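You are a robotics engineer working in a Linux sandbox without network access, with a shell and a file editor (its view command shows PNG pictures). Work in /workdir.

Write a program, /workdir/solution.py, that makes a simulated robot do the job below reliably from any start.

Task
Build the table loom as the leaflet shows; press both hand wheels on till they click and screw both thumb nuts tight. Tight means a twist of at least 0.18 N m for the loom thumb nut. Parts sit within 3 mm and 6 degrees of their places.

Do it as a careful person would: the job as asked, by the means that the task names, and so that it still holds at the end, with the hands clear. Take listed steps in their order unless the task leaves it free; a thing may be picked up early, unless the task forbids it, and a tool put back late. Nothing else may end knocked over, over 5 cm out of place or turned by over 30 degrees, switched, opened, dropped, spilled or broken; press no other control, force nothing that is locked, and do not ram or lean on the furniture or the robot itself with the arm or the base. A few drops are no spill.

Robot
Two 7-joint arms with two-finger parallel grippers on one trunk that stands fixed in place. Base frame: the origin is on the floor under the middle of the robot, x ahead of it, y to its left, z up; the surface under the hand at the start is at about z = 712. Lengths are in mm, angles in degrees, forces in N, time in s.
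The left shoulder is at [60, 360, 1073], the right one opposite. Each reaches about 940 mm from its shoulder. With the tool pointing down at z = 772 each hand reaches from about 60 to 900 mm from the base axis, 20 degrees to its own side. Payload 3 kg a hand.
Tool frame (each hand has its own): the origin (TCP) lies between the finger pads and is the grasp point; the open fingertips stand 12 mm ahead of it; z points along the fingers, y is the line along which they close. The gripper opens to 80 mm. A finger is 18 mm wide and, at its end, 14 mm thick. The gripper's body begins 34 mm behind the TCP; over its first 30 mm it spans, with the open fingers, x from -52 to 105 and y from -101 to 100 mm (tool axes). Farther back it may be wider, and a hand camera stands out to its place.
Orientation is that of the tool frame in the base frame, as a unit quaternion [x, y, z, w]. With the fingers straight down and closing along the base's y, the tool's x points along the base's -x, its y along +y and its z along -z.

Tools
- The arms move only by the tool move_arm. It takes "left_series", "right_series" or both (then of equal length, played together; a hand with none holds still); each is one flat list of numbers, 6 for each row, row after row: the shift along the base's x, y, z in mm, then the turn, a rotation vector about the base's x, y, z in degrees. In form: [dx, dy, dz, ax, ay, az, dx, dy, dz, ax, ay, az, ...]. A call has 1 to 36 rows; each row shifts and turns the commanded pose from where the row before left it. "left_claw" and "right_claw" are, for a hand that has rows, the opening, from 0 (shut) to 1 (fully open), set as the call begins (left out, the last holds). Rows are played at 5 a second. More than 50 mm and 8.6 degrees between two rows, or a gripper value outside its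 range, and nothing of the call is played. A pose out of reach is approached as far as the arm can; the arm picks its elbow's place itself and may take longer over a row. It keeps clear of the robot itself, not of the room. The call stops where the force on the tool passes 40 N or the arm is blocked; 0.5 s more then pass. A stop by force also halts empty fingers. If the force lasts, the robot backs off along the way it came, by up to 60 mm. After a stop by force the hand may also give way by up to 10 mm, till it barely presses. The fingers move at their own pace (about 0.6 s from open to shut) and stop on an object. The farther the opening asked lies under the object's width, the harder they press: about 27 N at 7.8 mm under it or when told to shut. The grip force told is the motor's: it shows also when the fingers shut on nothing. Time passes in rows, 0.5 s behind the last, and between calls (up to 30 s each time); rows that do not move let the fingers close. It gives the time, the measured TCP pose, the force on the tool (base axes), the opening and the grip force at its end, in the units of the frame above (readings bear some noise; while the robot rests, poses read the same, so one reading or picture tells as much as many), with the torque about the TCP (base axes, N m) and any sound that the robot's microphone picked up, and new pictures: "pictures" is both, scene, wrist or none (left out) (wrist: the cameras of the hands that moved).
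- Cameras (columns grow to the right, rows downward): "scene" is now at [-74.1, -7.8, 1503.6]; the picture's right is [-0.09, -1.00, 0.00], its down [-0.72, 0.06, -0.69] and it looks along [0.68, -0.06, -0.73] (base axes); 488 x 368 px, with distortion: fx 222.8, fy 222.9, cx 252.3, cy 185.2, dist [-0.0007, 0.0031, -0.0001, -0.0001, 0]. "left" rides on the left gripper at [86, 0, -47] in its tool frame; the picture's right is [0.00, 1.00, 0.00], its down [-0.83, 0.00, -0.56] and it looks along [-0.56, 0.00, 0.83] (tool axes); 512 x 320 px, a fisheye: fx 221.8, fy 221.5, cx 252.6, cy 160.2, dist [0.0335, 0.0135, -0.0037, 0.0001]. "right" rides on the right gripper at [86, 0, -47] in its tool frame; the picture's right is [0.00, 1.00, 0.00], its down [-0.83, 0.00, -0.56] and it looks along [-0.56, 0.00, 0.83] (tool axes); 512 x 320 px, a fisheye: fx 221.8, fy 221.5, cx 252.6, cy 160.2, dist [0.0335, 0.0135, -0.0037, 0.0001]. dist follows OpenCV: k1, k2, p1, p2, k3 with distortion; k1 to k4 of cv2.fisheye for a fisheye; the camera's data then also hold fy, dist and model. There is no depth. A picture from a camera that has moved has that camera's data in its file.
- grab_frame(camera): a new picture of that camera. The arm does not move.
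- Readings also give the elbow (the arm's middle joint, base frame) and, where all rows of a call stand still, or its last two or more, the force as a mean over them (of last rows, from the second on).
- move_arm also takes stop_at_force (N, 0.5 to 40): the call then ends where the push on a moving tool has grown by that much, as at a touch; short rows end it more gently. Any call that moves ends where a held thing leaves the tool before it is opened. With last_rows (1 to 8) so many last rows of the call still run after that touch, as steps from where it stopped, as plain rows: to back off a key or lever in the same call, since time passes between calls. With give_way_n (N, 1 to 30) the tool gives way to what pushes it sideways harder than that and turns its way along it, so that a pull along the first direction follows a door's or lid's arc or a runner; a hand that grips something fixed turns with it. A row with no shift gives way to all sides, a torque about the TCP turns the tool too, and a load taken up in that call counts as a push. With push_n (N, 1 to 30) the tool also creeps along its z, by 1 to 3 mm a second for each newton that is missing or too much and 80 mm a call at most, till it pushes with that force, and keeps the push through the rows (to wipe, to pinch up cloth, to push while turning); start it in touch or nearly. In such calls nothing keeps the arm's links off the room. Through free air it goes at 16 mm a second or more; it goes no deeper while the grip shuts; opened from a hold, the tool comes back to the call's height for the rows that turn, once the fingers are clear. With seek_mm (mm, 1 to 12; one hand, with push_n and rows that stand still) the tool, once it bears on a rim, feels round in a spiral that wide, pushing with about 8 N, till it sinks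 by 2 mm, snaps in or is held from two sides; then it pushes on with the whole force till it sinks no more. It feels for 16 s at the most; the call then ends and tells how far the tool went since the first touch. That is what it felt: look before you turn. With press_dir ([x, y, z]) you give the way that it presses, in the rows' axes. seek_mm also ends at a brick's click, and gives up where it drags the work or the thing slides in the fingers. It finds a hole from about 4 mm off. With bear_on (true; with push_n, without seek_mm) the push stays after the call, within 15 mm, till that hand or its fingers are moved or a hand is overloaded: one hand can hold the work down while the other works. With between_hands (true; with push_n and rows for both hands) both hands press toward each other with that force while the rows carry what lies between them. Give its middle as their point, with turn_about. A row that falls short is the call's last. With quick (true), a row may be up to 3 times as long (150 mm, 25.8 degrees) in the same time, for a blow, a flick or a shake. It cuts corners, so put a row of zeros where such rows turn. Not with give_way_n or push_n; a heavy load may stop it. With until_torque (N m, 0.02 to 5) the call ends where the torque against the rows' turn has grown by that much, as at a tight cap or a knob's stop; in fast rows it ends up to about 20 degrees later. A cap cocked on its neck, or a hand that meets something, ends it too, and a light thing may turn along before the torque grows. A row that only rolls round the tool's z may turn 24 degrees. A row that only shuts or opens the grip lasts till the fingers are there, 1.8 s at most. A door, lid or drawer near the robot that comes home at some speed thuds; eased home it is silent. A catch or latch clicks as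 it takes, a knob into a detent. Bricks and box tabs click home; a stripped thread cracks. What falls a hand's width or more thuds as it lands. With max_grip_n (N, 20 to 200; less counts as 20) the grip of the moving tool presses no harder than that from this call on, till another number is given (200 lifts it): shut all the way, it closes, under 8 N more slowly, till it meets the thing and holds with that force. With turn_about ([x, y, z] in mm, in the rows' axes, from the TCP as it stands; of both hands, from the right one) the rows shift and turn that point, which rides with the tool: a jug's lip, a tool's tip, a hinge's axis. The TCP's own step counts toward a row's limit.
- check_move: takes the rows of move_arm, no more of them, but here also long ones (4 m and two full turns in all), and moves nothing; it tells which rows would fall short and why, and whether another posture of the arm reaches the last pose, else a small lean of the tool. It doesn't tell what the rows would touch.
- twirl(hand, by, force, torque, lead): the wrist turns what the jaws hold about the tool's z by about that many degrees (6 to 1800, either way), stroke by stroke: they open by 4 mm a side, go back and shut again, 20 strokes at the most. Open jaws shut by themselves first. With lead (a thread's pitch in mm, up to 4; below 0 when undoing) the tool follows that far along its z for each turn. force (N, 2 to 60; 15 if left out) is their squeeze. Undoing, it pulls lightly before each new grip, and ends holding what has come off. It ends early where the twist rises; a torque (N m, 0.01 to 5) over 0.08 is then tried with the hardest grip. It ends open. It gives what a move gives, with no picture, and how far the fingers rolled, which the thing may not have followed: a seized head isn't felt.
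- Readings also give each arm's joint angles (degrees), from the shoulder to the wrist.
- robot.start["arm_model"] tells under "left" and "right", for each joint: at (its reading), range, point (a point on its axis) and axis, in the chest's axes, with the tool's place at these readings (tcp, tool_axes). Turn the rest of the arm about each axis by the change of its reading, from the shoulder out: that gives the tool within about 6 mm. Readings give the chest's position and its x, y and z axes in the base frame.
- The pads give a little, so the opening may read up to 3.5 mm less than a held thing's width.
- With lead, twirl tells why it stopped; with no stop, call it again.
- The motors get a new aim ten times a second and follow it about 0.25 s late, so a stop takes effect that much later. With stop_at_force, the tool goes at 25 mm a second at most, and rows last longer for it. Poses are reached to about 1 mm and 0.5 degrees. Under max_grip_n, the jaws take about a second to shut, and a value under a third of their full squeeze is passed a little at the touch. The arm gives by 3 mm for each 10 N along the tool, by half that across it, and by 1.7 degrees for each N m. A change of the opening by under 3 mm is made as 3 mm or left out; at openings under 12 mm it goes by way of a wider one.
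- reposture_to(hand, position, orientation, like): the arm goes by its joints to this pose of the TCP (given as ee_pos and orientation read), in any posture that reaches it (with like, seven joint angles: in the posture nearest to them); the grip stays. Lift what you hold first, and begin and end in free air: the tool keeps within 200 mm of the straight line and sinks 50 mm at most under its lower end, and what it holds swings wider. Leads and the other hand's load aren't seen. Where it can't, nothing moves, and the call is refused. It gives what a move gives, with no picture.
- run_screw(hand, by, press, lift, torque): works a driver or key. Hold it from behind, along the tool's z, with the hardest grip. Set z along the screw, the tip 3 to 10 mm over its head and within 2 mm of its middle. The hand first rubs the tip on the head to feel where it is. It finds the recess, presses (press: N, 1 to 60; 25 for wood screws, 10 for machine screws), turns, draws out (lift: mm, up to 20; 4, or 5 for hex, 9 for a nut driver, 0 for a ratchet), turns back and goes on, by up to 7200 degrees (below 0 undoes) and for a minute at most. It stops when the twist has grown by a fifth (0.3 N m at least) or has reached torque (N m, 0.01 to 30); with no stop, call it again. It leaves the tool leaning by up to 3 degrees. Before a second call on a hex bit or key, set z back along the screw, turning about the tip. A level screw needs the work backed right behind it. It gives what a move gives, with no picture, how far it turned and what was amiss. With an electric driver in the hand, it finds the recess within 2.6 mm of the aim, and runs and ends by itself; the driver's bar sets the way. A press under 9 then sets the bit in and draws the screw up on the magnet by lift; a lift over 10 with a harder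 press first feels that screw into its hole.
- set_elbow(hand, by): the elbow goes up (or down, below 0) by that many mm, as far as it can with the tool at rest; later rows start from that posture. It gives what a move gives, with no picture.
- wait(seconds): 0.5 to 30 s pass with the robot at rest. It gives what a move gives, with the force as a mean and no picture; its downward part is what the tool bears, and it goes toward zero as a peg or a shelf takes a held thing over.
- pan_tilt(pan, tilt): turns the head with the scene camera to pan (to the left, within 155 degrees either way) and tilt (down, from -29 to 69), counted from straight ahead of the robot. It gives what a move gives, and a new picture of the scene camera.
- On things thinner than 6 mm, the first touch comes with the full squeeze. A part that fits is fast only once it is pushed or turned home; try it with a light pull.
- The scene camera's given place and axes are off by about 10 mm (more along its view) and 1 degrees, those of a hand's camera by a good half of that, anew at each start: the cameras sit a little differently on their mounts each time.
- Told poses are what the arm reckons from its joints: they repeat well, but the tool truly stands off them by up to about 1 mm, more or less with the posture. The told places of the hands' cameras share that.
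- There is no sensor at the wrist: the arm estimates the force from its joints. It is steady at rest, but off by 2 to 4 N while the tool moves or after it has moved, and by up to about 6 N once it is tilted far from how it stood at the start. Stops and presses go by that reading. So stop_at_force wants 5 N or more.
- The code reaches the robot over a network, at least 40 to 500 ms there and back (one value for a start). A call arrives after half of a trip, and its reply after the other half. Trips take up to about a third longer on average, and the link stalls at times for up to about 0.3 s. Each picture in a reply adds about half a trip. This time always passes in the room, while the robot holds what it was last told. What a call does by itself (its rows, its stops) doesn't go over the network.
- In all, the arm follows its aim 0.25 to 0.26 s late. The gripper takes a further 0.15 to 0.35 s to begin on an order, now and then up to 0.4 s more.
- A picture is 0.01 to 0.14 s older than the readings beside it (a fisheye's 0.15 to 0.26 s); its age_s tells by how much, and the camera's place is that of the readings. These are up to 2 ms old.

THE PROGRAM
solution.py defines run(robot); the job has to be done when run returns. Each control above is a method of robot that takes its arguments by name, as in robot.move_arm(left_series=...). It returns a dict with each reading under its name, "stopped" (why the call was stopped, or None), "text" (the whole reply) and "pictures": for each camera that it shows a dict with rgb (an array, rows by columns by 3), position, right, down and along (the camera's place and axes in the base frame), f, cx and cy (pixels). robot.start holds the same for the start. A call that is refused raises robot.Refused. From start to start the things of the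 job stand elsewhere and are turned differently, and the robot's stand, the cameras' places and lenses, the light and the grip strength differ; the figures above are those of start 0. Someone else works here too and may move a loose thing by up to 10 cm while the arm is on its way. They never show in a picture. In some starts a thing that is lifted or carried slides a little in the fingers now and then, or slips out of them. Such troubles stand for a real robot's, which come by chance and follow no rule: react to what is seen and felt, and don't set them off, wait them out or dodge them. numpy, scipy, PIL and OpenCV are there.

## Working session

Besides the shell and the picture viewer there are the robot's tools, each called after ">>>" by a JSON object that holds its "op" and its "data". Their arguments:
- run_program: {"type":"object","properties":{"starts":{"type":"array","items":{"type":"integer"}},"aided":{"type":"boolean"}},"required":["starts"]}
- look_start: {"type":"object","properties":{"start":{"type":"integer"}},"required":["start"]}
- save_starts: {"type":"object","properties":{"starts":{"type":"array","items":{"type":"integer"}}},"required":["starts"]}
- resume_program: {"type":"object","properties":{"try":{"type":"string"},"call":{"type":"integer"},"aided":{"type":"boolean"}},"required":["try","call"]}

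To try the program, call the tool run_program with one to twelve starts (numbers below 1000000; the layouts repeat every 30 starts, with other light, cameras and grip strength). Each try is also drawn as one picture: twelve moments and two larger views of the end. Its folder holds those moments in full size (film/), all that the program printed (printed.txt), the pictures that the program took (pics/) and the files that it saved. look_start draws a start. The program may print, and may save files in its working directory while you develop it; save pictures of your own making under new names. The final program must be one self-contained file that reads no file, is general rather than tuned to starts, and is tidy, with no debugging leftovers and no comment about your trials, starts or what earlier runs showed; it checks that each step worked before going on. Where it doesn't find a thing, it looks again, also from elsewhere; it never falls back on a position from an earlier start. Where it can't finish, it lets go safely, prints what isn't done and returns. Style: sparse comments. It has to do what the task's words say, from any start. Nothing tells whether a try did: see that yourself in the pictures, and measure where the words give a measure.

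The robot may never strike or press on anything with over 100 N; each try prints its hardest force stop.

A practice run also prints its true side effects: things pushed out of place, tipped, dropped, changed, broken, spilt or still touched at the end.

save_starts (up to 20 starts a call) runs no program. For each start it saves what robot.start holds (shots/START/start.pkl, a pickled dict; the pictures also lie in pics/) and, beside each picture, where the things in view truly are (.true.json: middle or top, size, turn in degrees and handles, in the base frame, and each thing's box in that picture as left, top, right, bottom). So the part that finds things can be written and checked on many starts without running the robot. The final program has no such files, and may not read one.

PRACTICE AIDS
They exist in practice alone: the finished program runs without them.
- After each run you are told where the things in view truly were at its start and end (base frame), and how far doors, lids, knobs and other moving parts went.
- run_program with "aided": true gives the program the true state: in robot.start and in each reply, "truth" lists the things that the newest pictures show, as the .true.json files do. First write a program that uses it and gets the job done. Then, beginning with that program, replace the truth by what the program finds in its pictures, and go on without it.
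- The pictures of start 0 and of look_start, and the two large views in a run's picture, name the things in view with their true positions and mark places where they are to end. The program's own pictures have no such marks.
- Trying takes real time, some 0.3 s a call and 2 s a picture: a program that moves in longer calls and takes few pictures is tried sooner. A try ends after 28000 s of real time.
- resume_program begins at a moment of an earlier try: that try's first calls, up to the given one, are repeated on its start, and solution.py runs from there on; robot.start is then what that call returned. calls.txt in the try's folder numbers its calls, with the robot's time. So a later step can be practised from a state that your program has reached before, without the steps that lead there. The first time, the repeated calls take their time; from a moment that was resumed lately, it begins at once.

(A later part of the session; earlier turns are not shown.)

```bash
cd /workdir && cat src/i_build.py
```

```text
# ---------------------------------------------------------------- building

TWIST, PITCH, STROKE, FREE_TURNING = 0.24, 1.0, 180, 1900
RIB_SPACING, BETWEEN_RIBS = 60, 24.0
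# For long parts that go into a closed slot: their lower corner, the slot's depth, the first dip and the tilt for it.
HOOKS = {"side": ((80, 0, -10), 10, 5.5, 3.5), "shuttle": ((37, 0, -8), 5, 2.75, 5.0),
         **dict.fromkeys(HEDDLES, ((52.4, 0, 0), 81.3, 4.5, 4.0))}
PATIENCE = 12


def least_mark(thing):
    """Wooden parts stand out less against the wooden loom."""
    return GLIMPSED if "wood" in COLOURS.get(thing.kind, ("wood",)) else 0.8


class Builder(Observer):
    def descend(self, arm, goal):
        """Lowers the open hand by feel; gives whether the way was free."""
        for pace in (5, 3, 3):
            if not arm.feel(goal, pace) or arm.pose[2, 3] < goal[2, 3] + 2.5:
                return True
            arm.go(shift(0, 0, 2) @ arm.aim)
        return False

    def seize(self, arm, goal, least, most):
        """Goes down and shuts the fingers; comes back unless they meet something of a width in that range."""
        start, opening = arm.aim, arm.width
        if self.descend(arm, goal) and least < arm.grip(0) < most:
            return True
        self.scene.failures.append((arm, goal))
        arm.grip(opening)
        arm.go(start, pace=15)
        return False

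    def grasp(self, thing, move):
        """Looks at the thing from just above it, and takes it."""
        arm, scene = move.arm, self.scene
        tips = apply(thing.pose @ move.reach, box(9, move.opening / 2 + 14, (12,)))[:, 2].min()
        above = shift(0, 0, max(35, apply(thing.pose, thing.shape.corners)[:, 2].max() + 16 - tips))
        self.travel(arm, above @ thing.pose @ move.reach, move.opening)
        view = self.look(arm, thing.middle)
        seen, mark = track([view], thing, scene.screens(thing), (1.5, 1.5, 0.4, 0.7, 0.7, 50 / thing.shape.radius))
        thing.sure = False
        if mark < SEEN or norm(seen.middle - thing.middle) > 4:
            raise Trouble(f"the {thing.kind} is not as last seen")
        thing.pose = seen.pose
        self.glide(arm, above @ thing.pose @ move.reach)
        if not self.seize(arm, thing.pose @ move.reach, move.width - 3, move.opening - 4):
            raise Trouble(f"no grip on the {thing.kind}")
        reach = inv(thing.pose) @ arm.pose
        thing.origin, arm.load, arm.gripped, arm.slid = thing.pose, thing, arm.width, arm.width > move.width + 2.5
        arm.hold = arm.first_hold = reach if arm.slid else squared(reach, move.hold)

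    def lift(self, arm, by):
        stuck = arm.feel(shift(by) @ arm.aim, 5, 25)
        self.check_load(arm)
        if stuck:
            raise Trouble(f"the {arm.load.kind} is stuck")

    def gauge(self, arm, near):
        """Looks how the load sits between the fingers; gives whether it has stayed as it was."""
        view, thing, hold = self.look(arm, near), arm.load, arm.first_hold
        down = arm.pose @ turn(Y, np.degrees(np.arctan2(-arm.pose[2, 0], -arm.pose[2, 2])))
        # It has stayed put, sunk under its weight, or been pushed about; the wilder guess has to fit clearly better.
        held, sway = thing.at(arm.pose @ inv(hold)), 0.2 if thing.kind in HEDDLES else 1.5
        tries = [track([view], thing.at(shift(0, 0, -sunk) @ held.pose), self.scene.screens(), spread, 800, down)
                 for sunk, spread in ((0, (1, .4, .7, .4, sway, .4)), (4, (1, .4, 4, .4, sway, .4)), (0, (4, .4, 4, .4, 9, .4)))]
        trusts = 1, 0.94 * (tries[1][0].middle[2] < held.middle[2]), 0.72
        k = np.argmax([mark * trust for (_, mark), trust in zip(tries, trusts)])
        seen, mark = tries[k]
        if mark > GLIMPSED:
            arm.hold = inv(seen.pose) @ arm.pose
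            arm.first_hold = arm.hold if k else hold
        moved = norm(apply(inv(arm.first_hold), thing.shape.corners) - apply(inv(hold), thing.shape.corners)).max()
        doubtful = k == 2 and thing.kind not in LOOSE or thing.kind in TALL and (moved > 5 or mark < least_mark(thing))
        arm.slid |= abs(arm.width - arm.gripped) > 2.5 or doubtful and thing.handled < 3
        return not arm.slid and moved < 4

    def jiggle(self, arm):
        """Rubs the load round on what it has met, so that it may drop in."""
        turns = np.arange(1, 17) * np.pi / 4
        here = shift(0, 0, -2) @ arm.aim
        arm.play([shift(min(a / 4, 2) * np.array([np.cos(a), np.sin(a), 0])) @ here @ turn(Z, 0.5 * np.sin(1.5 * a))
                  for a in turns] + [here, arm.aim])

    def hook(self, arm, goal, end):
        """Dips one end of the load into its slot, draws it up to the slot's end and levels it."""
        corner, depth, dip, tilt = HOOKS[arm.load.kind]
        corner = shift(np.multiply(corner, (end, 1, 1)))
        over, dipped, drawn, level = (
            goal @ shift(end * along, 0, height) @ corner @ turn(Y, end * deg) @ inv(corner) @ arm.hold
            for along, height, deg in ((-3, depth + 4, tilt), (-3, depth - dip, tilt), (1.1, depth - dip, tilt),
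                                       (1.1, depth - dip, 0)))
        return arm.feel(over) or arm.feel(dipped, 2) or arm.feel(drawn, 1) or arm.feel(level, 1.5)

    def lower(self, arm, goal, entry, exact):
        """Leads the load to its goal by feel; gives whether it got there."""
        way, short, wheel = -unit(entry), np.inf, abs(entry[2]) < 1
        may_jiggle = exact and arm.load.kind == "key"
        for _ in range(6):
            touched = arm.feel(shift((3 if wheel else 6) * way) @ goal @ arm.hold, 3)
            self.check_load(arm)
            before, short = short, step(arm.pose, goal @ arm.hold)[:3] @ way
            # A wheel that misses its stub first pushes the beam ahead of it, so it has to get beyond its goal.
            if not touched or short < (-1.5 if wheel else 0.5):
                return True
            if short > before - 0.7 or wheel and short < 6:
                if not (may_jiggle and min(5, 0.2 * norm(entry)) <= short < 12):
                    return not wheel and short < min(5, 0.2 * norm(entry))
                self.jiggle(arm)
                may_jiggle = False
            elif short > 6 and (arm.load.kind in HEDDLES or not self.gauge(arm, goal[:3, 3])):
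                break
        return False

    def fits(self, arm, goal):
        """Whether the load is still held well enough for its seat."""
        pose = self.scene.kit @ goal @ arm.hold
        return not arm.slid and clearance(HAND, [pose], self.scene.obstacles(), arm.width)[0] > -1.5

    def put(self, arm, goal, entry, exact=True):
        """Brings the load into a pose in the kit's frame, against the direction of `entry`; gives whether it got there."""
        scene, kind = self.scene, arm.load.kind
        before, near = shift(entry) @ goal, apply(scene.kit, goal[:3, 3])
        self.travel(arm, shift(0, 0, 20) @ scene.kit @ before @ arm.hold)
        self.gauge(arm, near)
        asides = [0 * Y, 0 * Y] + [s * axis for axis in (np.cross(Y, unit(entry)), Y) for s in (-1.8, 1.8)]
        for aside, end in zip(asides, itertools.cycle((1, -1))):
            for _ in range(3):
                if exact and not self.fits(arm, goal):
                    return False
                self.glide(arm, scene.kit @ before @ arm.hold, pace=10, rest=1)
                steady = self.gauge(arm, near)
                if norm(step(arm.aim, scene.kit @ before @ arm.hold)) < 2 and (steady or not exact):
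                    break
            self.glide(arm, scene.kit @ shift(aside) @ before @ arm.hold)
            start, aim = arm.aim, scene.kit @ shift(aside) @ goal
            caught = exact and kind in HOOKS and self.hook(arm, aim, end) and kind in HEDDLES
            if not caught and self.lower(arm, aim, scene.kit[:3, :3] @ entry, exact):
                return True
            arm.feel(start, 5, 25)
            # A heddle that has caught turns between the fingers, which its end-on view does not show.
            arm.slid |= kind in HEDDLES
            self.askew |= exact
        return False

    def let_go(self, arm, way):
        thing, arm.load = arm.load, None
        thing.pose, thing.handled, thing.sure = arm.pose @ inv(arm.hold), thing.handled + 1, not arm.slid
        arm.grip(arm.width + RELEASE)
        arm.go(shift(32 * way) @ arm.aim, pace=10, rest=1)

    def set_down(self, arm, goal):
        """Puts the load on the mat or back into its holder, if need be on whatever it meets there."""
        thing = arm.load
        barely_lifted = norm(step(arm.pose, self.scene.kit @ goal @ arm.hold)) < 10
        if barely_lifted or not self.put(arm, goal, (15 if thing.kind in LOOSE else 25) * Z, exact=False):
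            arm.slid = True
            self.descend(arm, shift(0, 0, -40) @ arm.aim)
        self.let_go(arm, Z)
        thing.pose = self.scene.kit @ goal

    def shows_seated(self, seat, views):
        """Whether the views show the seat's part in its place, and where they show it."""
        thing, others = seat.part, self.scene.screens(seat.part)
        frame, play = shift(thing.middle) @ turn(rotvec(self.scene.kit)), np.array([1 + 2 * (thing.kind == "wheel"), 0.7, 0.7])
        (_, mark), (seen, rival) = (track(views, thing, others, k * np.r_[play, np.full(3, 30 / thing.shape.radius)], 800, frame)
                                    for k in (1, 4))
        miss = step(thing.pose, seen.pose)
        close = rival < mark + 0.12 or norm(miss[:3] / play) < 3 and norm(miss[3:]) < 4
        return mark > least_mark(thing) and close, seen.pose

    def check_seat(self, seat, views):
        """Makes sure that the seat's part is in its place, from more sides if in doubt."""
        thing = seat.part
        thing.pose = min((self.scene.kit @ seat.pose @ T for T in seat.turns), key=lambda T: norm(step(T, thing.pose)))
        for k in range(3):
            if k == len(views):
                views.append(self.look_at(thing, views, thing.shape.radius + np.array([100, 130, 170])))
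            seated, pose = self.shows_seated(seat, views)
            if seated:
                return
        seat.done = False
        if not seat.fast:
            seat.part, thing.pose, thing.sure = None, pose, False
        raise Trouble(f"the {thing.kind} does not sit right")

    def carry(self, thing, seats, aside=False):
        if not thing.sure:
            self.inspect(thing)
        move = self.scene.plan(thing, seats, aside)
        thing.setbacks += 1
        if not move:
            thing.sure = False
            self.slide_heddles(thing)
            raise Trouble(f"no way to take the {thing.kind}")
        arm, seat = move.arm, move.seat
        self.grasp(thing, move)
        self.lift(arm, 25 * Z)
        thing.setbacks, clicks = 0, self.link.clicks
        if arm.slid or not seat:
            return self.set_down(arm, self.scene.resting_place(arm) if arm.slid else move.goal)
        if not self.put(arm, move.goal, seat.entry):
            raise Trouble(f"the {thing.kind} does not go in")
        self.let_go(arm, unit(self.scene.kit[:3, :3] @ seat.entry))
        view = self.look(arm, thing.middle)
        seat.part, seat.clicks = thing, clicks
        self.confirm(seat, view)

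    def confirm(self, seat, *views):
        self.check_seat(seat, list(views))
        seat.done = seat.kind not in ("wheel", "nut")

    def spare(self, kind):
        seated = [s.part for s in self.scene.seats]
        return [t for t in self.scene.parts if t.kind == kind and t not in seated]

    def free_seats(self, kind):
        return [s for s in self.scene.seats if s.kind == kind and not s.part]

    def clear_way(self):
        """Sets aside the loose things that the rising loom would shut in."""
        scene = self.scene
        for thing in [t for kind in LOOSE for t in self.spare(kind) if not t.handled and t.setbacks < 4]:
            x, y, _ = apply(inv(scene.kit), thing.middle)
            if x > -150 and abs(y) < 230:
                if not thing.sure:
                    self.inspect(thing)
                seats = self.free_seats(thing.kind)
                if x > 0 and scene.pickups(thing)[0].min() > 5:
                    self.slide_heddles(thing)
                if scene.pickups(thing, seats[0])[0].min() > scene.pickups(thing)[0].min() + 1.5:
                    self.carry(thing, seats, aside=True)

    def slide_heddles(self, thing):
        """Draws the heddles forward into the next holder, if that opens the way to the thing."""
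        scene = self.scene
        goals = {t: shift(-58, y, MAT_Z) @ turn(Z, yaw)
                 for kind, y, yaw in (("blue heddle", 225, 0), ("yellow heddle", 167.5, 3)) for t in self.spare(kind)}
        rests = [t.pose for t in goals]
        for t, goal in goals.items():
            t.pose = scene.kit @ goal
        cost, lanes = scene.pickups(thing)[0].min(), [t.boxes for t in goals]
        for t, pose in zip(goals, rests):
            t.pose = pose
        blockers = [t for kind in LOOSE for t in self.spare(kind) if any(t.boxes.gaps(lane).min() < 6 for lane in lanes)]
        if cost >= scene.pickups(thing)[0].min() - 1 or any(np.isinf(scene.pickups(t)[0].min()) for t in blockers):
            return
        for t in blockers:
            self.carry(t, self.free_seats(t.kind), aside=True)
        for t, goal in goals.items():
            if norm(step(t.pose, scene.kit @ goal)) > 8:
                self.slide(t, goal)

    def slide(self, heddle, goal):
        scene = self.scene
        holds = np.array([tool((42, 0, 83), yaw, lean) for yaw in (0, 180) for lean in SLIGHT])
        cost = sum(scene.strain(pose @ holds, 25.0, scene.obstacles(heddle)) for pose in (heddle.pose, scene.kit @ goal))
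        k, j = np.unravel_index(cost.argmin(), cost.shape)
        if np.isfinite(cost[k, j]):
            arm = self.arms[k]
            self.grasp(heddle, Move(cost[k, j], arm, holds[j], holds[j], 9.4, 25.0, goal, None))
            arm.feel(scene.kit @ goal @ arm.hold)
            self.check_load(arm)
            self.let_go(arm, Z)

    def straighten(self):
        """Sets the sides upright in their slots by shutting the fingers on their studs."""
        scene, self.askew = self.scene, False
        for seat in [s for s in scene.seats[:2] if s.part and self.free_seats("bar")]:
            poses = np.array([tool((seat.pose[0, 3], 0, 118), yaw, lean) for yaw in (90, -90) for lean in SLIGHT])
            cost = scene.strain(scene.kit @ poses, 70.0, scene.obstacles(seat.part))
            k, j = np.unravel_index(cost.argmin(), cost.shape)
            if np.isfinite(cost[k, j]):
                arm = self.arms[k]
                self.travel(arm, shift(0, 0, 35) @ scene.kit @ poses[j], 70)
                self.look(arm, apply(scene.kit, poses[j, :3, 3]))
                if self.seize(arm, scene.kit @ poses[j], 3, 9):
                    arm.grip(30)
                    arm.go(shift(0, 0, 35) @ arm.aim, pace=15)

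    def press(self, seat):
        """Pushes a wheel along its stub till it clicks, while the other hand holds the loom."""
        scene, clicks = self.scene, seat.clicks
        for holder, hold, presser, touch in scene.press_postures(seat.part)[:1]:
            way = scene.kit[:3, 0]
            self.travel(holder, shift(0, 0, 60) @ hold, 60)
            if not self.seize(holder, hold, 9, 15):
                raise Trouble("no hold on the loom")
            try:
                holder.go(shift(0, 0, -4) @ hold, pace=1)
                self.travel(presser, shift(-22 * way) @ touch, 0, alone=False)
                presser.go(shift(-5 * way) @ touch, pace=6)
                rest = presser.force
                for depth in np.arange(-3.5, 24, 1.5):
                    stopped = presser.go(shift(depth * way) @ touch)
                    beyond = step(touch, presser.pose)[:3] @ way
                    if stopped or self.link.clicks > clicks or (rest - presser.force) @ way > 33 or beyond > 12:
                        break
                presser.go(shift(-22 * way) @ touch, pace=5)
            finally:
                holder.go(hold, pace=1)
                holder.grip(30)
                holder.go(shift(0, 0, 60) @ hold, pace=15)
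            attempt(self.travel, presser, presser.home, None, False)
            scene.failures += [(presser, touch)] * (self.link.clicks == clicks)
        if self.link.clicks == clicks:
            self.check_seat(seat, [])
            raise Trouble("the wheel does not click")
        seat.pose[0, 3], seat.done, seat.fast, self.askew = WHEEL_HOME, True, True, not self.free_seats("wheel")

    def screw(self, arm, seat, start):
        """Turns a nut stroke by stroke, at the end in small steps, until it bears the twist."""
        deg, torques = 0, []
        for _ in range(20):
            arm.go(start @ turn(Z, deg))
            torques.append(arm.torque)
            width = arm.grip(0, max_grip_n=36)
            if not 20 < width < 28:
                return
            seat.fast, seat.turned = True, seat.turned - deg
            for deg in [*range(deg + 12, STROKE, 12)] * (seat.turned > FREE_TURNING) + [STROKE]:
                stopped = arm.go(start @ shift(0, 0, PITCH * deg / 360) @ turn(Z, deg), until_torque=0.5)
                torques.append(arm.torque)
                width, slipped = min(width, arm.width), arm.width > width + 0.55
                if stopped or slipped or arm.torque - np.median(torques[-12:]) > TWIST + 0.04:
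                    break
            # The reading wanders while the arm moves, but its fall at letting go is true.
            # To ride up a rib, the pads have to pass a peak of well over the twist.
            arm.grip(34)
            seat.turned, seat.done = seat.turned + deg, torques[-1] - arm.torque > (TWIST / 2 if slipped else TWIST)
            if seat.done:
                return
            # The next grip comes just past the middle between two ribs: short of it, it would jerk the nut loose.
            deg = (deg + (3 if width < BETWEEN_RIBS else 18)) % RIB_SPACING

    def tighten(self, seat):
        scene, nut = self.scene, seat.part
        poses = np.array([tool((*seat.pose[:2, 3], NUT_HOME + 10), yaw) for yaw in range(180, -180, -15)])
        cost = scene.strain(scene.kit @ poses, 38.0, scene.obstacles(nut))
        cost += [np.abs(arm.chain.split(scene.kit @ poses)[2] + 45) / 30 for arm in self.arms]
        cost = np.max([np.roll(cost, -k, 1) for k in range(STROKE // 15 + 1)], 0)
        k, j = np.unravel_index(cost.argmin(), cost.shape)
        arm = self.arms[k]
        self.travel(arm, shift(0, 0, 30) @ scene.kit @ poses[j] @ turn(Z, STROKE / 2), 38)
        seen, mark = track([self.look(arm, nut.middle)], nut, scene.screens(nut), (1.5, 1.5, 1.5, 1, 1, 0))
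        if mark > SEEN:
            start = shift((seen.middle - nut.middle) * (1, 1, 0)) @ scene.kit @ poses[j]
            arm.go(shift(0, 0, 20) @ start, pace=10)
            if self.descend(arm, start):
                self.screw(arm, seat, start)
            arm.grip(38, max_grip_n=200)
            arm.go(shift(0, 0, 35) @ arm.aim, pace=10, rest=1)
        seat.pose[2, 3] = NUT_HOME if seat.done else max(NUT_HOME, NUT_START - PITCH * seat.turned / 360)
        self.check_seat(seat, [self.look(arm, nut.middle)])
        if not seat.done:
            raise Trouble("the nut does not get tight")
        if all(s.done for s in scene.seats if s.kind == "nut"):
            self.review()

    def review(self):
        """Makes sure that no key has been shaken out."""
        for seat in self.scene.seats:
            if seat.kind == "key":
                attempt(self.confirm, seat)

    def advance(self, seat):
        scene = self.scene
        while scene.lost:
            thing = scene.lost.pop()
            self.search(thing.kind, thing)
        if seat.turned > 4 * FREE_TURNING:
            raise Trouble("the nut spins freely")
        if seat.part:
            return {"wheel": self.press, "nut": self.tighten}.get(seat.kind, self.confirm)(seat)
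        if seat.kind == "side":
            self.clear_way()
        if self.askew:
            self.straighten()
        if not self.spare(seat.kind):
            self.search(seat.kind)
        thing = min(self.spare(seat.kind), key=lambda t: (t.setbacks // 2, abs(apply(inv(scene.kit), t.middle)[1] - 290)))
        self.carry(thing, self.free_seats(seat.kind) if seat.kind == "key" else [seat])

    def free_hands(self):
        for arm in self.arms:
            if arm.load:
                self.set_down(arm, self.scene.resting_place(arm))

    def withdraw(self):
        self.free_hands()
        for arm in self.arms:
            self.travel(arm, arm.home, alone=False)

    def undone(self):
        return [seat for seat in self.scene.seats if not seat.done]

    def build(self):
        if not (attempt(self.survey) or attempt(self.survey)):
            return
        fewest, idle = len(self.undone()), 0
        while self.undone() and idle < PATIENCE:
            if attempt(self.free_hands):
                attempt(self.advance, self.undone()[0])
            idle = 0 if len(self.undone()) < fewest else idle + 1
            fewest = min(fewest, len(self.undone()))
        any(attempt(self.withdraw) for _ in range(3))


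def run(robot):
    builder = Builder(robot)
    builder.build()
    undone = ", ".join(map(str, builder.undone()))
    print(f"Not done: {undone}." if undone else "The loom is built.")
```

```bash
cd /workdir && cat src/c_arm.py && cat dev/log.py | head -150
```

```text
# ---------------------------------------------------------------- arms

class Trouble(Exception):
    """A step did not work out."""


def attempt(action, *arguments):
    try:
        action(*arguments)
    except Trouble as trouble:
        print(f"Setback: {trouble}.")
        return False
    return True


class Chain:
    """Kinematics of one arm, for judging which poses it reaches with ease."""

    def __init__(self, model, chest):
        self.at = np.array(model["at"])
        self.low, self.high = np.array(model["range"]).T
        self.point = apply(chest, model["point"])
        self.axis = unit(np.array(model["axis"]) @ chest[:3, :3].T)
        tip = shift(model["tcp"])
        tip[:3, :3] = Rotation.from_matrix(np.array(model["tool_axes"]).T).as_matrix()
        self.tip = chest @ tip
        self.sense = np.sign(self.axis[0, 2])

    def forward(self, q):
        R, p = np.tile(np.eye(3), (len(q), 1, 1)), np.zeros((len(q), 3))
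        points, axes = [], []
        for point, axis, a in zip(self.point, self.axis, np.radians(q - self.at).T):
            points.append(R @ point + p)
            axes.append(R @ axis)
            K = np.cross(np.eye(3), axis)
            R = R @ (np.eye(3) + np.sin(a)[:, None, None] * K + (1 - np.cos(a))[:, None, None] * (K @ K))
            p = points[-1] - R @ point
        tcp = R @ self.tip[:3, 3] + p
        points, axes = np.stack(points, 1), np.stack(axes, 1)
        return R @ self.tip[:3, :3], tcp, points, axes

    def split(self, T):
        """Tool poses as their lean from the vertical, their yaw within the wrist's travel, and the wrist's roll."""
        z = T[..., :3, 2]
        lean = unit(np.cross(-Z, z)) * np.arccos(np.clip(-z[..., 2:], -1, 1))
        bearing = heading(T[..., :3, 3] - self.point[0])
        roll = self.sense * (bearing - heading(Rotation.from_rotvec(-lean).apply(-T[..., :3, 0])))
        middle = (self.low[6] + self.high[6]) / 2
        roll = (roll - middle + 180) % 360 - 180 + middle
        return np.degrees(lean), bearing - self.sense * roll, roll

    def eased(self, T):
        """The pose with no more lean than its distance calls for."""
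        out = (T[:3, 3] - self.point[0]) * (1, 1, 0)
        lean = turn(unit(np.cross(-Z, out)), np.clip((norm(out) - 760) / 4, 0, 40))
        return shift(T[:3, 3]) @ lean @ turn(Z, self.split(T)[1]) @ DOWN

    def solve(self, poses):
        """Joint angles for each pose, and how many degrees they keep from any limit (below 0: out of reach)."""
        poses = np.array(poses)
        q = np.tile([0.0, 30, 0, 105, 0, 45, 0], (len(poses), 1))
        q[:, 0], q[:, 6] = self.sense * heading(poses[:, :3, 3] - self.point[0]), self.split(poses)[2]
        rest = q.copy()
        for k in range(24):
            R, p, points, axes = self.forward(q)
            J = np.concatenate([np.cross(axes, p[:, None] - points) / 300, axes], 2).transpose(0, 2, 1)
            miss = np.c_[(poses[:, :3, 3] - p) / 300,
                         Rotation.from_matrix(poses[:, :3, :3] @ R.transpose(0, 2, 1)).as_rotvec()]
            ease = 0.5 * (np.clip(q, self.low + 18, self.high - 18) - q) + (rest - q) * [0, 0, .08, 0, .08, 0, 0]
            ease = np.radians(ease)[..., None] * (k < 17)
            Jt = J.transpose(0, 2, 1)
            dq = np.degrees(ease + Jt @ np.linalg.solve(J @ Jt + 0.002 * np.eye(6), miss[..., None] - J @ ease))[..., 0]
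            q = np.clip(q + dq / np.maximum(1, np.abs(dq).max(1, keepdims=True) / 20), self.low, self.high)
            q[:, 3] = np.maximum(q[:, 3], STRAIGHT_ELBOW)
        room = np.minimum(q - self.low, self.high - q)
        room[:, 3] = np.minimum(room[:, 3], (q[:, 3] - STRAIGHT_ELBOW) / 2)
        return q, np.where(norm(miss) < 0.005, room.min(1), -1.0)

    def balls(self, poses):
        """For each pose, balls (middle and radius) that cover the forearm and the hand."""
        _, _, points, axes = self.forward(self.solve(poses)[0])
        wrist, along, across = points[:, 4], axes[:, 4], axes[:, 5]
        balls = [(wrist + d * along, 60) for d in range(0, 351, 70)]
        balls += [(wrist + d * along + s * across, 50) for d in (0, 80, 160) for s in (-60, 60)]
        balls += [((poses @ (x, y, z, 1))[:, :3], r) for x, y, z, r in
                  [(0, 0, -130, 55), (0, 0, -190, 55), (0, 0, -250, 55), (0, -70, -70, 40), (0, 0, -70, 40),
                   (0, 70, -70, 40), (85, 0, -65, 25), (0, 0, -10, 25)]]
        return np.stack([np.c_[middle, np.full(len(poses), r)] for middle, r in balls], 1)


STRAIGHT_ELBOW = 27.0
TOUCH = 8.0


class Arm:
    def __init__(self, link, name):
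        self.link, self.name = link, name
        chest = shift(link.state["chest position"])
        chest[:3, :3] = np.array(link.state["chest axes"]).T
        self.chain = Chain(link.state["arm_model"][name], chest)
        self.aim = self.pose
        self.side = np.sign(self.chain.point[0, 1])
        self.home = tool(self.chain.point[0] + (510, 270 * self.side, -90))
        self.offset, self.cast = np.eye(4), np.zeros(3)
        self.load = self.hold = self.first_hold = self.gripped = None
        self.slid = self.cramped = False

    def reading(self, key):
        return np.array(self.link.state[f"{self.name}_{key}"], float)

    @property
    def pose(self):
        T = shift(self.reading("ee_pos"))
        T[:3, :3] = Rotation.from_quat(self.reading("orientation")).as_matrix()
        return T

    @property
    def width(self):
        return float(self.reading("width"))

    @property
    def force(self):
        return self.reading("wrist_force")

    @property
    def torque(self):
        return self.reading("ft_torque")[2]

    def play(self, poses, opening=None, **options):
        """Leads the aim through the poses; gives why it stopped, if it did."""
        if opening is not None:
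            options[f"{self.name}_claw"] = float(np.clip(opening / 80, 0, 1))
        for k in range(0, len(poses), 36):
            leg = poses[k:k + 36]
            rows = [step(a, b) for a, b in zip([self.aim] + leg, leg)]
            options[f"{self.name}_series"] = [round(float(v), 4) for v in np.ravel(rows)]
            reply = self.link.call("move_arm", **options)
            self.aim = leg[-1]
            if reply["stopped"] or "out of reach" in reply["text"]:
                self.aim = self.pose
                return reply["stopped"]
        return None

    def line(self, A, B, pace=45.0):
        (lean_a, yaw_a, _), (lean_b, yaw_b, _) = self.chain.split(A), self.chain.split(B)
        sweep = norm(lean_b - lean_a) + abs(yaw_b - yaw_a)
        n = max(1, int(np.ceil(max(norm(B[:3, 3] - A[:3, 3]) / pace, sweep / 8.4))))
        return [shift(A[:3, 3] + t * (B - A)[:3, 3]) @ turn(lean_a + t * (lean_b - lean_a))
                @ turn(Z, yaw_a + t * (yaw_b - yaw_a)) @ DOWN for t in np.arange(1, n + 1) / n]

    def go(self, *goals, pace=45.0, rest=0, **options):
        poses = [T for A, B in zip((self.aim,) + goals, goals) for T in self.line(A, B, pace)]
        return self.play(poses + poses[-1:] * rest, **options)

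    def feel(self, goal, pace=4.0, force=TOUCH):
        """Goes straight to the goal, but stops at a touch; gives whether it did."""
        start, way = self.aim, step(self.aim, goal)
        stopped = self.go(goal, pace=pace, stop_at_force=force)
        if stopped and "on the row's line" in self.link.state["text"]:
            self.aim = stepped(start, way * (step(start, self.pose)[:3] @ way[:3]) / (way[:3] @ way[:3] + 1e-9))
        return bool(stopped)

    def misses(self, goal):
        miss = step(self.pose, goal)
        return norm(miss[:3]) > 5 or norm(miss[3:]) > 3

    def snap(self):
        picture = self.link.call("grab_frame", camera=self.name)["pictures"][self.name]
        return View(picture, self.offset, self.cast, fingers(self.pose, self.width))

    def grip(self, opening, **options):
        self.play([self.aim], opening, **options)
        return self.width


class Link:
    """The robot, with its newest readings."""

    def __init__(self, robot):
        self.robot = robot
        self.state, self.clicks = dict(robot.start), 0

    def call(self, control, **arguments):
        try:
            reply = getattr(self.robot, control)(**arguments)
        except self.robot.Refused as refusal:
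            raise Trouble(f"the robot refused {control}: {refusal}")
        self.state.update(reply)
        self.clicks += bool(re.search("heard:.*(snap|click)", reply.get("text", "")))
        return reply


# ================================================================ dev harness
import pickle, time, traceback
np.set_printoptions(precision=1,suppress=True,linewidth=200,sign=' ')
class D: n=0; cap=1300; watch=None; truth={}; now=[]; snaps=[]; B=None; depth=0; f=None; quiet=0; states={}
def log(*a):
    if D.f is None: D.f=open('log.txt','w')
    D.f.write('%4d %6.1f '%(D.n,D.B.link.state['time'] if D.B else 0)+' '*D.depth+' '.join(str(x) for x in a)+'\n'); D.f.flush()
def f1(v): return '['+' '.join('%.1f'%x for x in np.ravel(v))+']'
def kitp(p): return f1(apply(inv(D.B.scene.kit),p))
def terr(th):
    nm={'wheel':'hand wheel'}.get(th.kind,th.kind)
    T=[t for t in D.now if nm in t['name']]
    if not T: return ''
    t=min(T,key=lambda t:norm(t['centre']-th.middle))
    return 'TRUE err'+f1(th.middle-t['centre'])+' yaw %.1f/%d tilt %.1f/%d'%(heading(th.pose[:3,0])%180,t['yaw']%180,angle(th.pose[:3,2],Z),t['tilt'])
_call=Link.call
def call(self,control,**k):
    D.n+=1
    if D.n>D.cap: print('CAP'); raise KeyboardInterrupt
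    W=D.watch is not None and control=='move_arm' and 0.4<k.get('left_claw',k.get('right_claw',0))<0.45
    if W: k['pictures']='scene'
    r=_call(self,control,**k)
    if W:
        out=[]
        for t in r.get('truth') or []:
            c=np.array(t['centre'])-D.B.scene.kit[:3,3].round(); key=(t['name'].replace(' heddle','').split()[-1],c[0]>20,int(c[1]>40)-int(c[1]<-40)); o=D.watch.get(key,(c,t['tilt'])); D.watch[key]=o
            if 'nut' not in key[0] and (np.abs(c-o[0]).max()>1.5 or abs(t['tilt']-o[1])>3): out.append('%s%s t%d'%(key[0],c.astype(int).tolist(),t['tilt'])); D.watch[key]=c,t['tilt']
        h='left' if 'left_series' in k else 'right'
        if out: log('watch','claw' if h+'_claw' in k else 'stroke' if 'until_torque' in k else 'move','w',r[h+'_width'],'F',f1(r[h+'_wrist_force']),*out)
    if control=='grab_frame': D.now=r.get('truth') or []
    extra=[l for l in r.get('text','').split('\n') if l and not l.startswith(('time','left_','right_','chest','head','left joint','right joint','stops so far','picture','truth'))]
    if control!='grab_frame':
        h=k.get('hand') or ('left' if 'left_series' in k else 'right')
        if extra or 'stop_at_force' in k or D.verbose:
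            log('.',control,h[0],f1(r[h+'_ee_pos']),'F',f1(r[h+'_wrist_force']),'T',r[h+'_ft_torque'][2],'w',r[h+'_width'],' | '.join(extra).replace("the force on the tool changed by as much as was asked; the commanded pose now lies on the row's line, as far along as the tool got",'touch')[:260])
    return r
Link.call=call; D.verbose=False
def state():
    B=D.B; s=B.scene
    return dict(kit=s.kit,parts=[(t.kind,t.pose,t.sure,t.handled) for t in s.parts],room=[(t.kind,t.pose,t.shape.pieces) for t in s.room],
        seats=[(s.parts.index(x.part) if x.part else None,x.done,x.pose.copy()) for x in s.seats],lost=[(t.kind,t.pose) for t in s.lost],
        arms=[(a.offset,a.cast,s.parts.index(a.load) if a.load else None,a.hold,a.pose,a.width) for a in B.arms])
def restore(B,S):
    s=B.scene; s.move_kit(S['kit']@inv(s.kit)); s.parts=[]
    for k,p,su,h in S['parts']: t=Thing(k,np.array(p)); t.sure=su; t.handled=h; s.parts.append(t)
    s.room=[Thing(k,p,Shape(pc,500 if k=='table' else 50)) for k,p,pc in S['room']]; s.lost=[Thing(*x) for x in S['lost']]
    for x,(i,d,p) in zip(s.seats,S['seats']): x.part=None if i is None else s.parts[i]; x.done=d; x.pose=p; x.fast=d and x.kind in('wheel','nut')
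    for a,(o,c,l,h,_,w) in zip(B.arms,S['arms']): a.offset=o; a.cast=c; a.load=None if l is None else s.parts[l]; a.hold=a.first_hold=h; a.gripped=w
_snap=Arm.snap
def snap(self):
    v=_snap(self); v.n=D.n; D.snaps.append(dict(n=D.n,arm=self.name,truth=D.now,state=state())); return v
Arm.snap=snap
def show(x):
    if isinstance(x,Thing): return x.kind+kitp(x.middle)
    if isinstance(x,Arm): return x.name
    if isinstance(x,Move): return 'move'
    if isinstance(x,View): return 'v%d'%x.n
    if isinstance(x,np.ndarray): return f1(x[:3,3]) if x.shape==(4,4) else f1(x)
    if isinstance(x,list): return '('+','.join(show(y) for y in x[:4])+')'
    if isinstance(x,float): return '%.2f'%x
    return str(x)
def wrap(cls,name,before=True,after=None,verbose=False):
    f=getattr(cls,name,None)
    if f is None: return
    def g(self,*a,**k):
        if before: log(name,*[show(x) for x in a],*(['%s=%s'%(q,show(x)) for q,x in k.items()]))
        D.depth+=1; v=D.verbose; D.verbose=v or verbose
        try: r=f(self,*a,**k)
        finally: D.depth-=1; D.verbose=v
        if after: log(name,'->',after(self,r,*a))
        return r
    setattr(cls,name,g)
def descr(sc,m,th,*a):
    if not m: return 'NONE'
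    A=th.pose@m.reach; B=sc.kit@m.goal@m.hold; c=m.arm.chain
    return '%s c%.1f w%d o%d pick(l%d y%d m%d) put(l%d y%d m%d) hold%s %s'%(m.arm.name[0],m.cost,m.width,m.opening,leaning(A),c.split(A)[1],c.solve([A])[1][0],leaning(B),c.split(B)[1],c.solve([B])[1][0],f1(m.hold[:3,3]),m.seat or ('stage',m.goal[:3,3].round().tolist(),round(angle(m.goal[:3,2],Z))))
for n in 'survey search grasp put slide_heddles straighten carry review set_down jiggle slide'.split(): wrap(Builder,n)
wrap(Builder,'press',verbose=True); wrap(Builder,'tighten'); wrap(Builder,'screw',after=lambda s,r,a,seat,*x:seat.done,verbose=True)
wrap(Builder,'inspect',after=lambda s,r,t,*a:show(t)+' up'+f1(t.pose[2,:3])+terr(t))
wrap(Builder,'lower',False,lambda s,r,a,g,e,x:str(r)+' miss'+f1(step(g,a.pose@inv(a.hold)))+('' if r else ' !!'))
wrap(Builder,'shows_seated',False,lambda s,r,*a:str(r[0])+('' if r[0] else ' !!'))
wrap(Builder,'hook',after=lambda s,r,*a:'touched !!' if r else 'free',before=False)
_ti=Builder.tighten
def tighten(self,seat):
    D.watch={} if 'truth' in self.link.state else None
    try: return _ti(self,seat)
    finally: D.watch=None; log('turned',seat.turned)
Builder.tighten=tighten
_ms=Arm.misses
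def misses(self,goal):
    r=_ms(self,goal)
    if r and norm(step(self.aim,goal))<1: log('!! misses',self.name,f1(step(goal,self.pose)),f1(self.reading('joint angles')))
    return r
Arm.misses=misses
wrap(Builder,'discover',False,lambda s,r,k,*a:' '.join(show(t) for t in s.scene.parts if t.kind==k))
wrap(Scene,'plan',False,descr)
_un=Builder.unwind
def unwind(self,arm):
    q=arm.reading('joint angles'); p=arm.chain.solve([arm.pose])[0][0]
    if np.abs(q-p).max()>45 or arm.cramped: log('wound',arm.name,arm.cramped,q.round().tolist(),p.round().tolist())
    return _un(self,arm)
Builder.unwind=unwind
_g=Builder.gauge
def gauge(self,arm,near):
    D.quiet+=1; D.marks=[]; h=arm.hold
    try: r=_g(self,arm,near)
    finally: D.quiet-=1
    log('gauge',arm.load.kind,'v%d'%D.n,'marks',' '.join('%.2f'%m for m in D.marks),f1(step(inv(h),inv(arm.hold))),'' if r else 'MOVED','SLID'*bool(arm.slid),terr(arm.load.at(arm.pose@inv(arm.hold))))
    return r
Builder.gauge=gauge; D.marks=[]
_hi=home_in
def home_in(views,thing,others):
    D.quiet+=1
    try: r=_hi(views,thing,others)
    finally: D.quiet-=1
    if r[0]>.55: log('home_in',show(views),show(thing),show(r[1]),'mark %.2f'%r[0],terr(r[1]))
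    return r
_adv=Builder.advance
def advance(self,seat):
    log('=====',seat,'cpu %.0f'%time.process_time()); D.states[D.n]=state()
    if STOP and STOP in str(seat): raise KeyboardInterrupt
    return _adv(self,seat)
Builder.advance=advance
_tr=Trouble.__init__
def tinit(self,*a): _tr(self,*a); log('!! TROUBLE',*a)
Trouble.__init__=tinit
_track=track
def track(views,thing,others,spread,tries=400,frame=None):
    r=_track(views,thing,others,spread,tries,frame)
    D.marks.append(r[1])
    if not D.quiet:
        F=shift(thing.middle) if frame is None else frame
        log('track',thing.kind,show(views),'mark %.2f'%r[1],f1(step(np.eye(4),inv(F)@r[0].pose@inv(thing.pose)@F)),terr(r[0]))
    return r
_ident=identify
def identify(kind,spot,views,*a,**k):
    D.quiet+=1
    try: r=_ident(kind,spot,views,*a,**k)
    finally: D.quiet-=1
    if r: log('identify',show(views),show(r[0][1]),'mark %.2f rival %.2f'%(r[0][0],max([m for m,t in r if not alike(t,r[0][1])],default=0)),'up',f1(r[0][1].pose[2,:3]))
    return r
_mk=Scene.move_kit
def move_kit(self,move):
    K=self.kit; _mk(self,move)
    if D.B: log('kit',f1(self.kit[:3,3]),'yaw %.2f'%heading(self.kit[:3,0]),'by',f1(step(K,self.kit)[:3]))
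Scene.move_kit=move_kit
_init=Builder.__init__
def init(self,robot):
    if RESUME: robot.start.setdefault('arm_model',AM)
```

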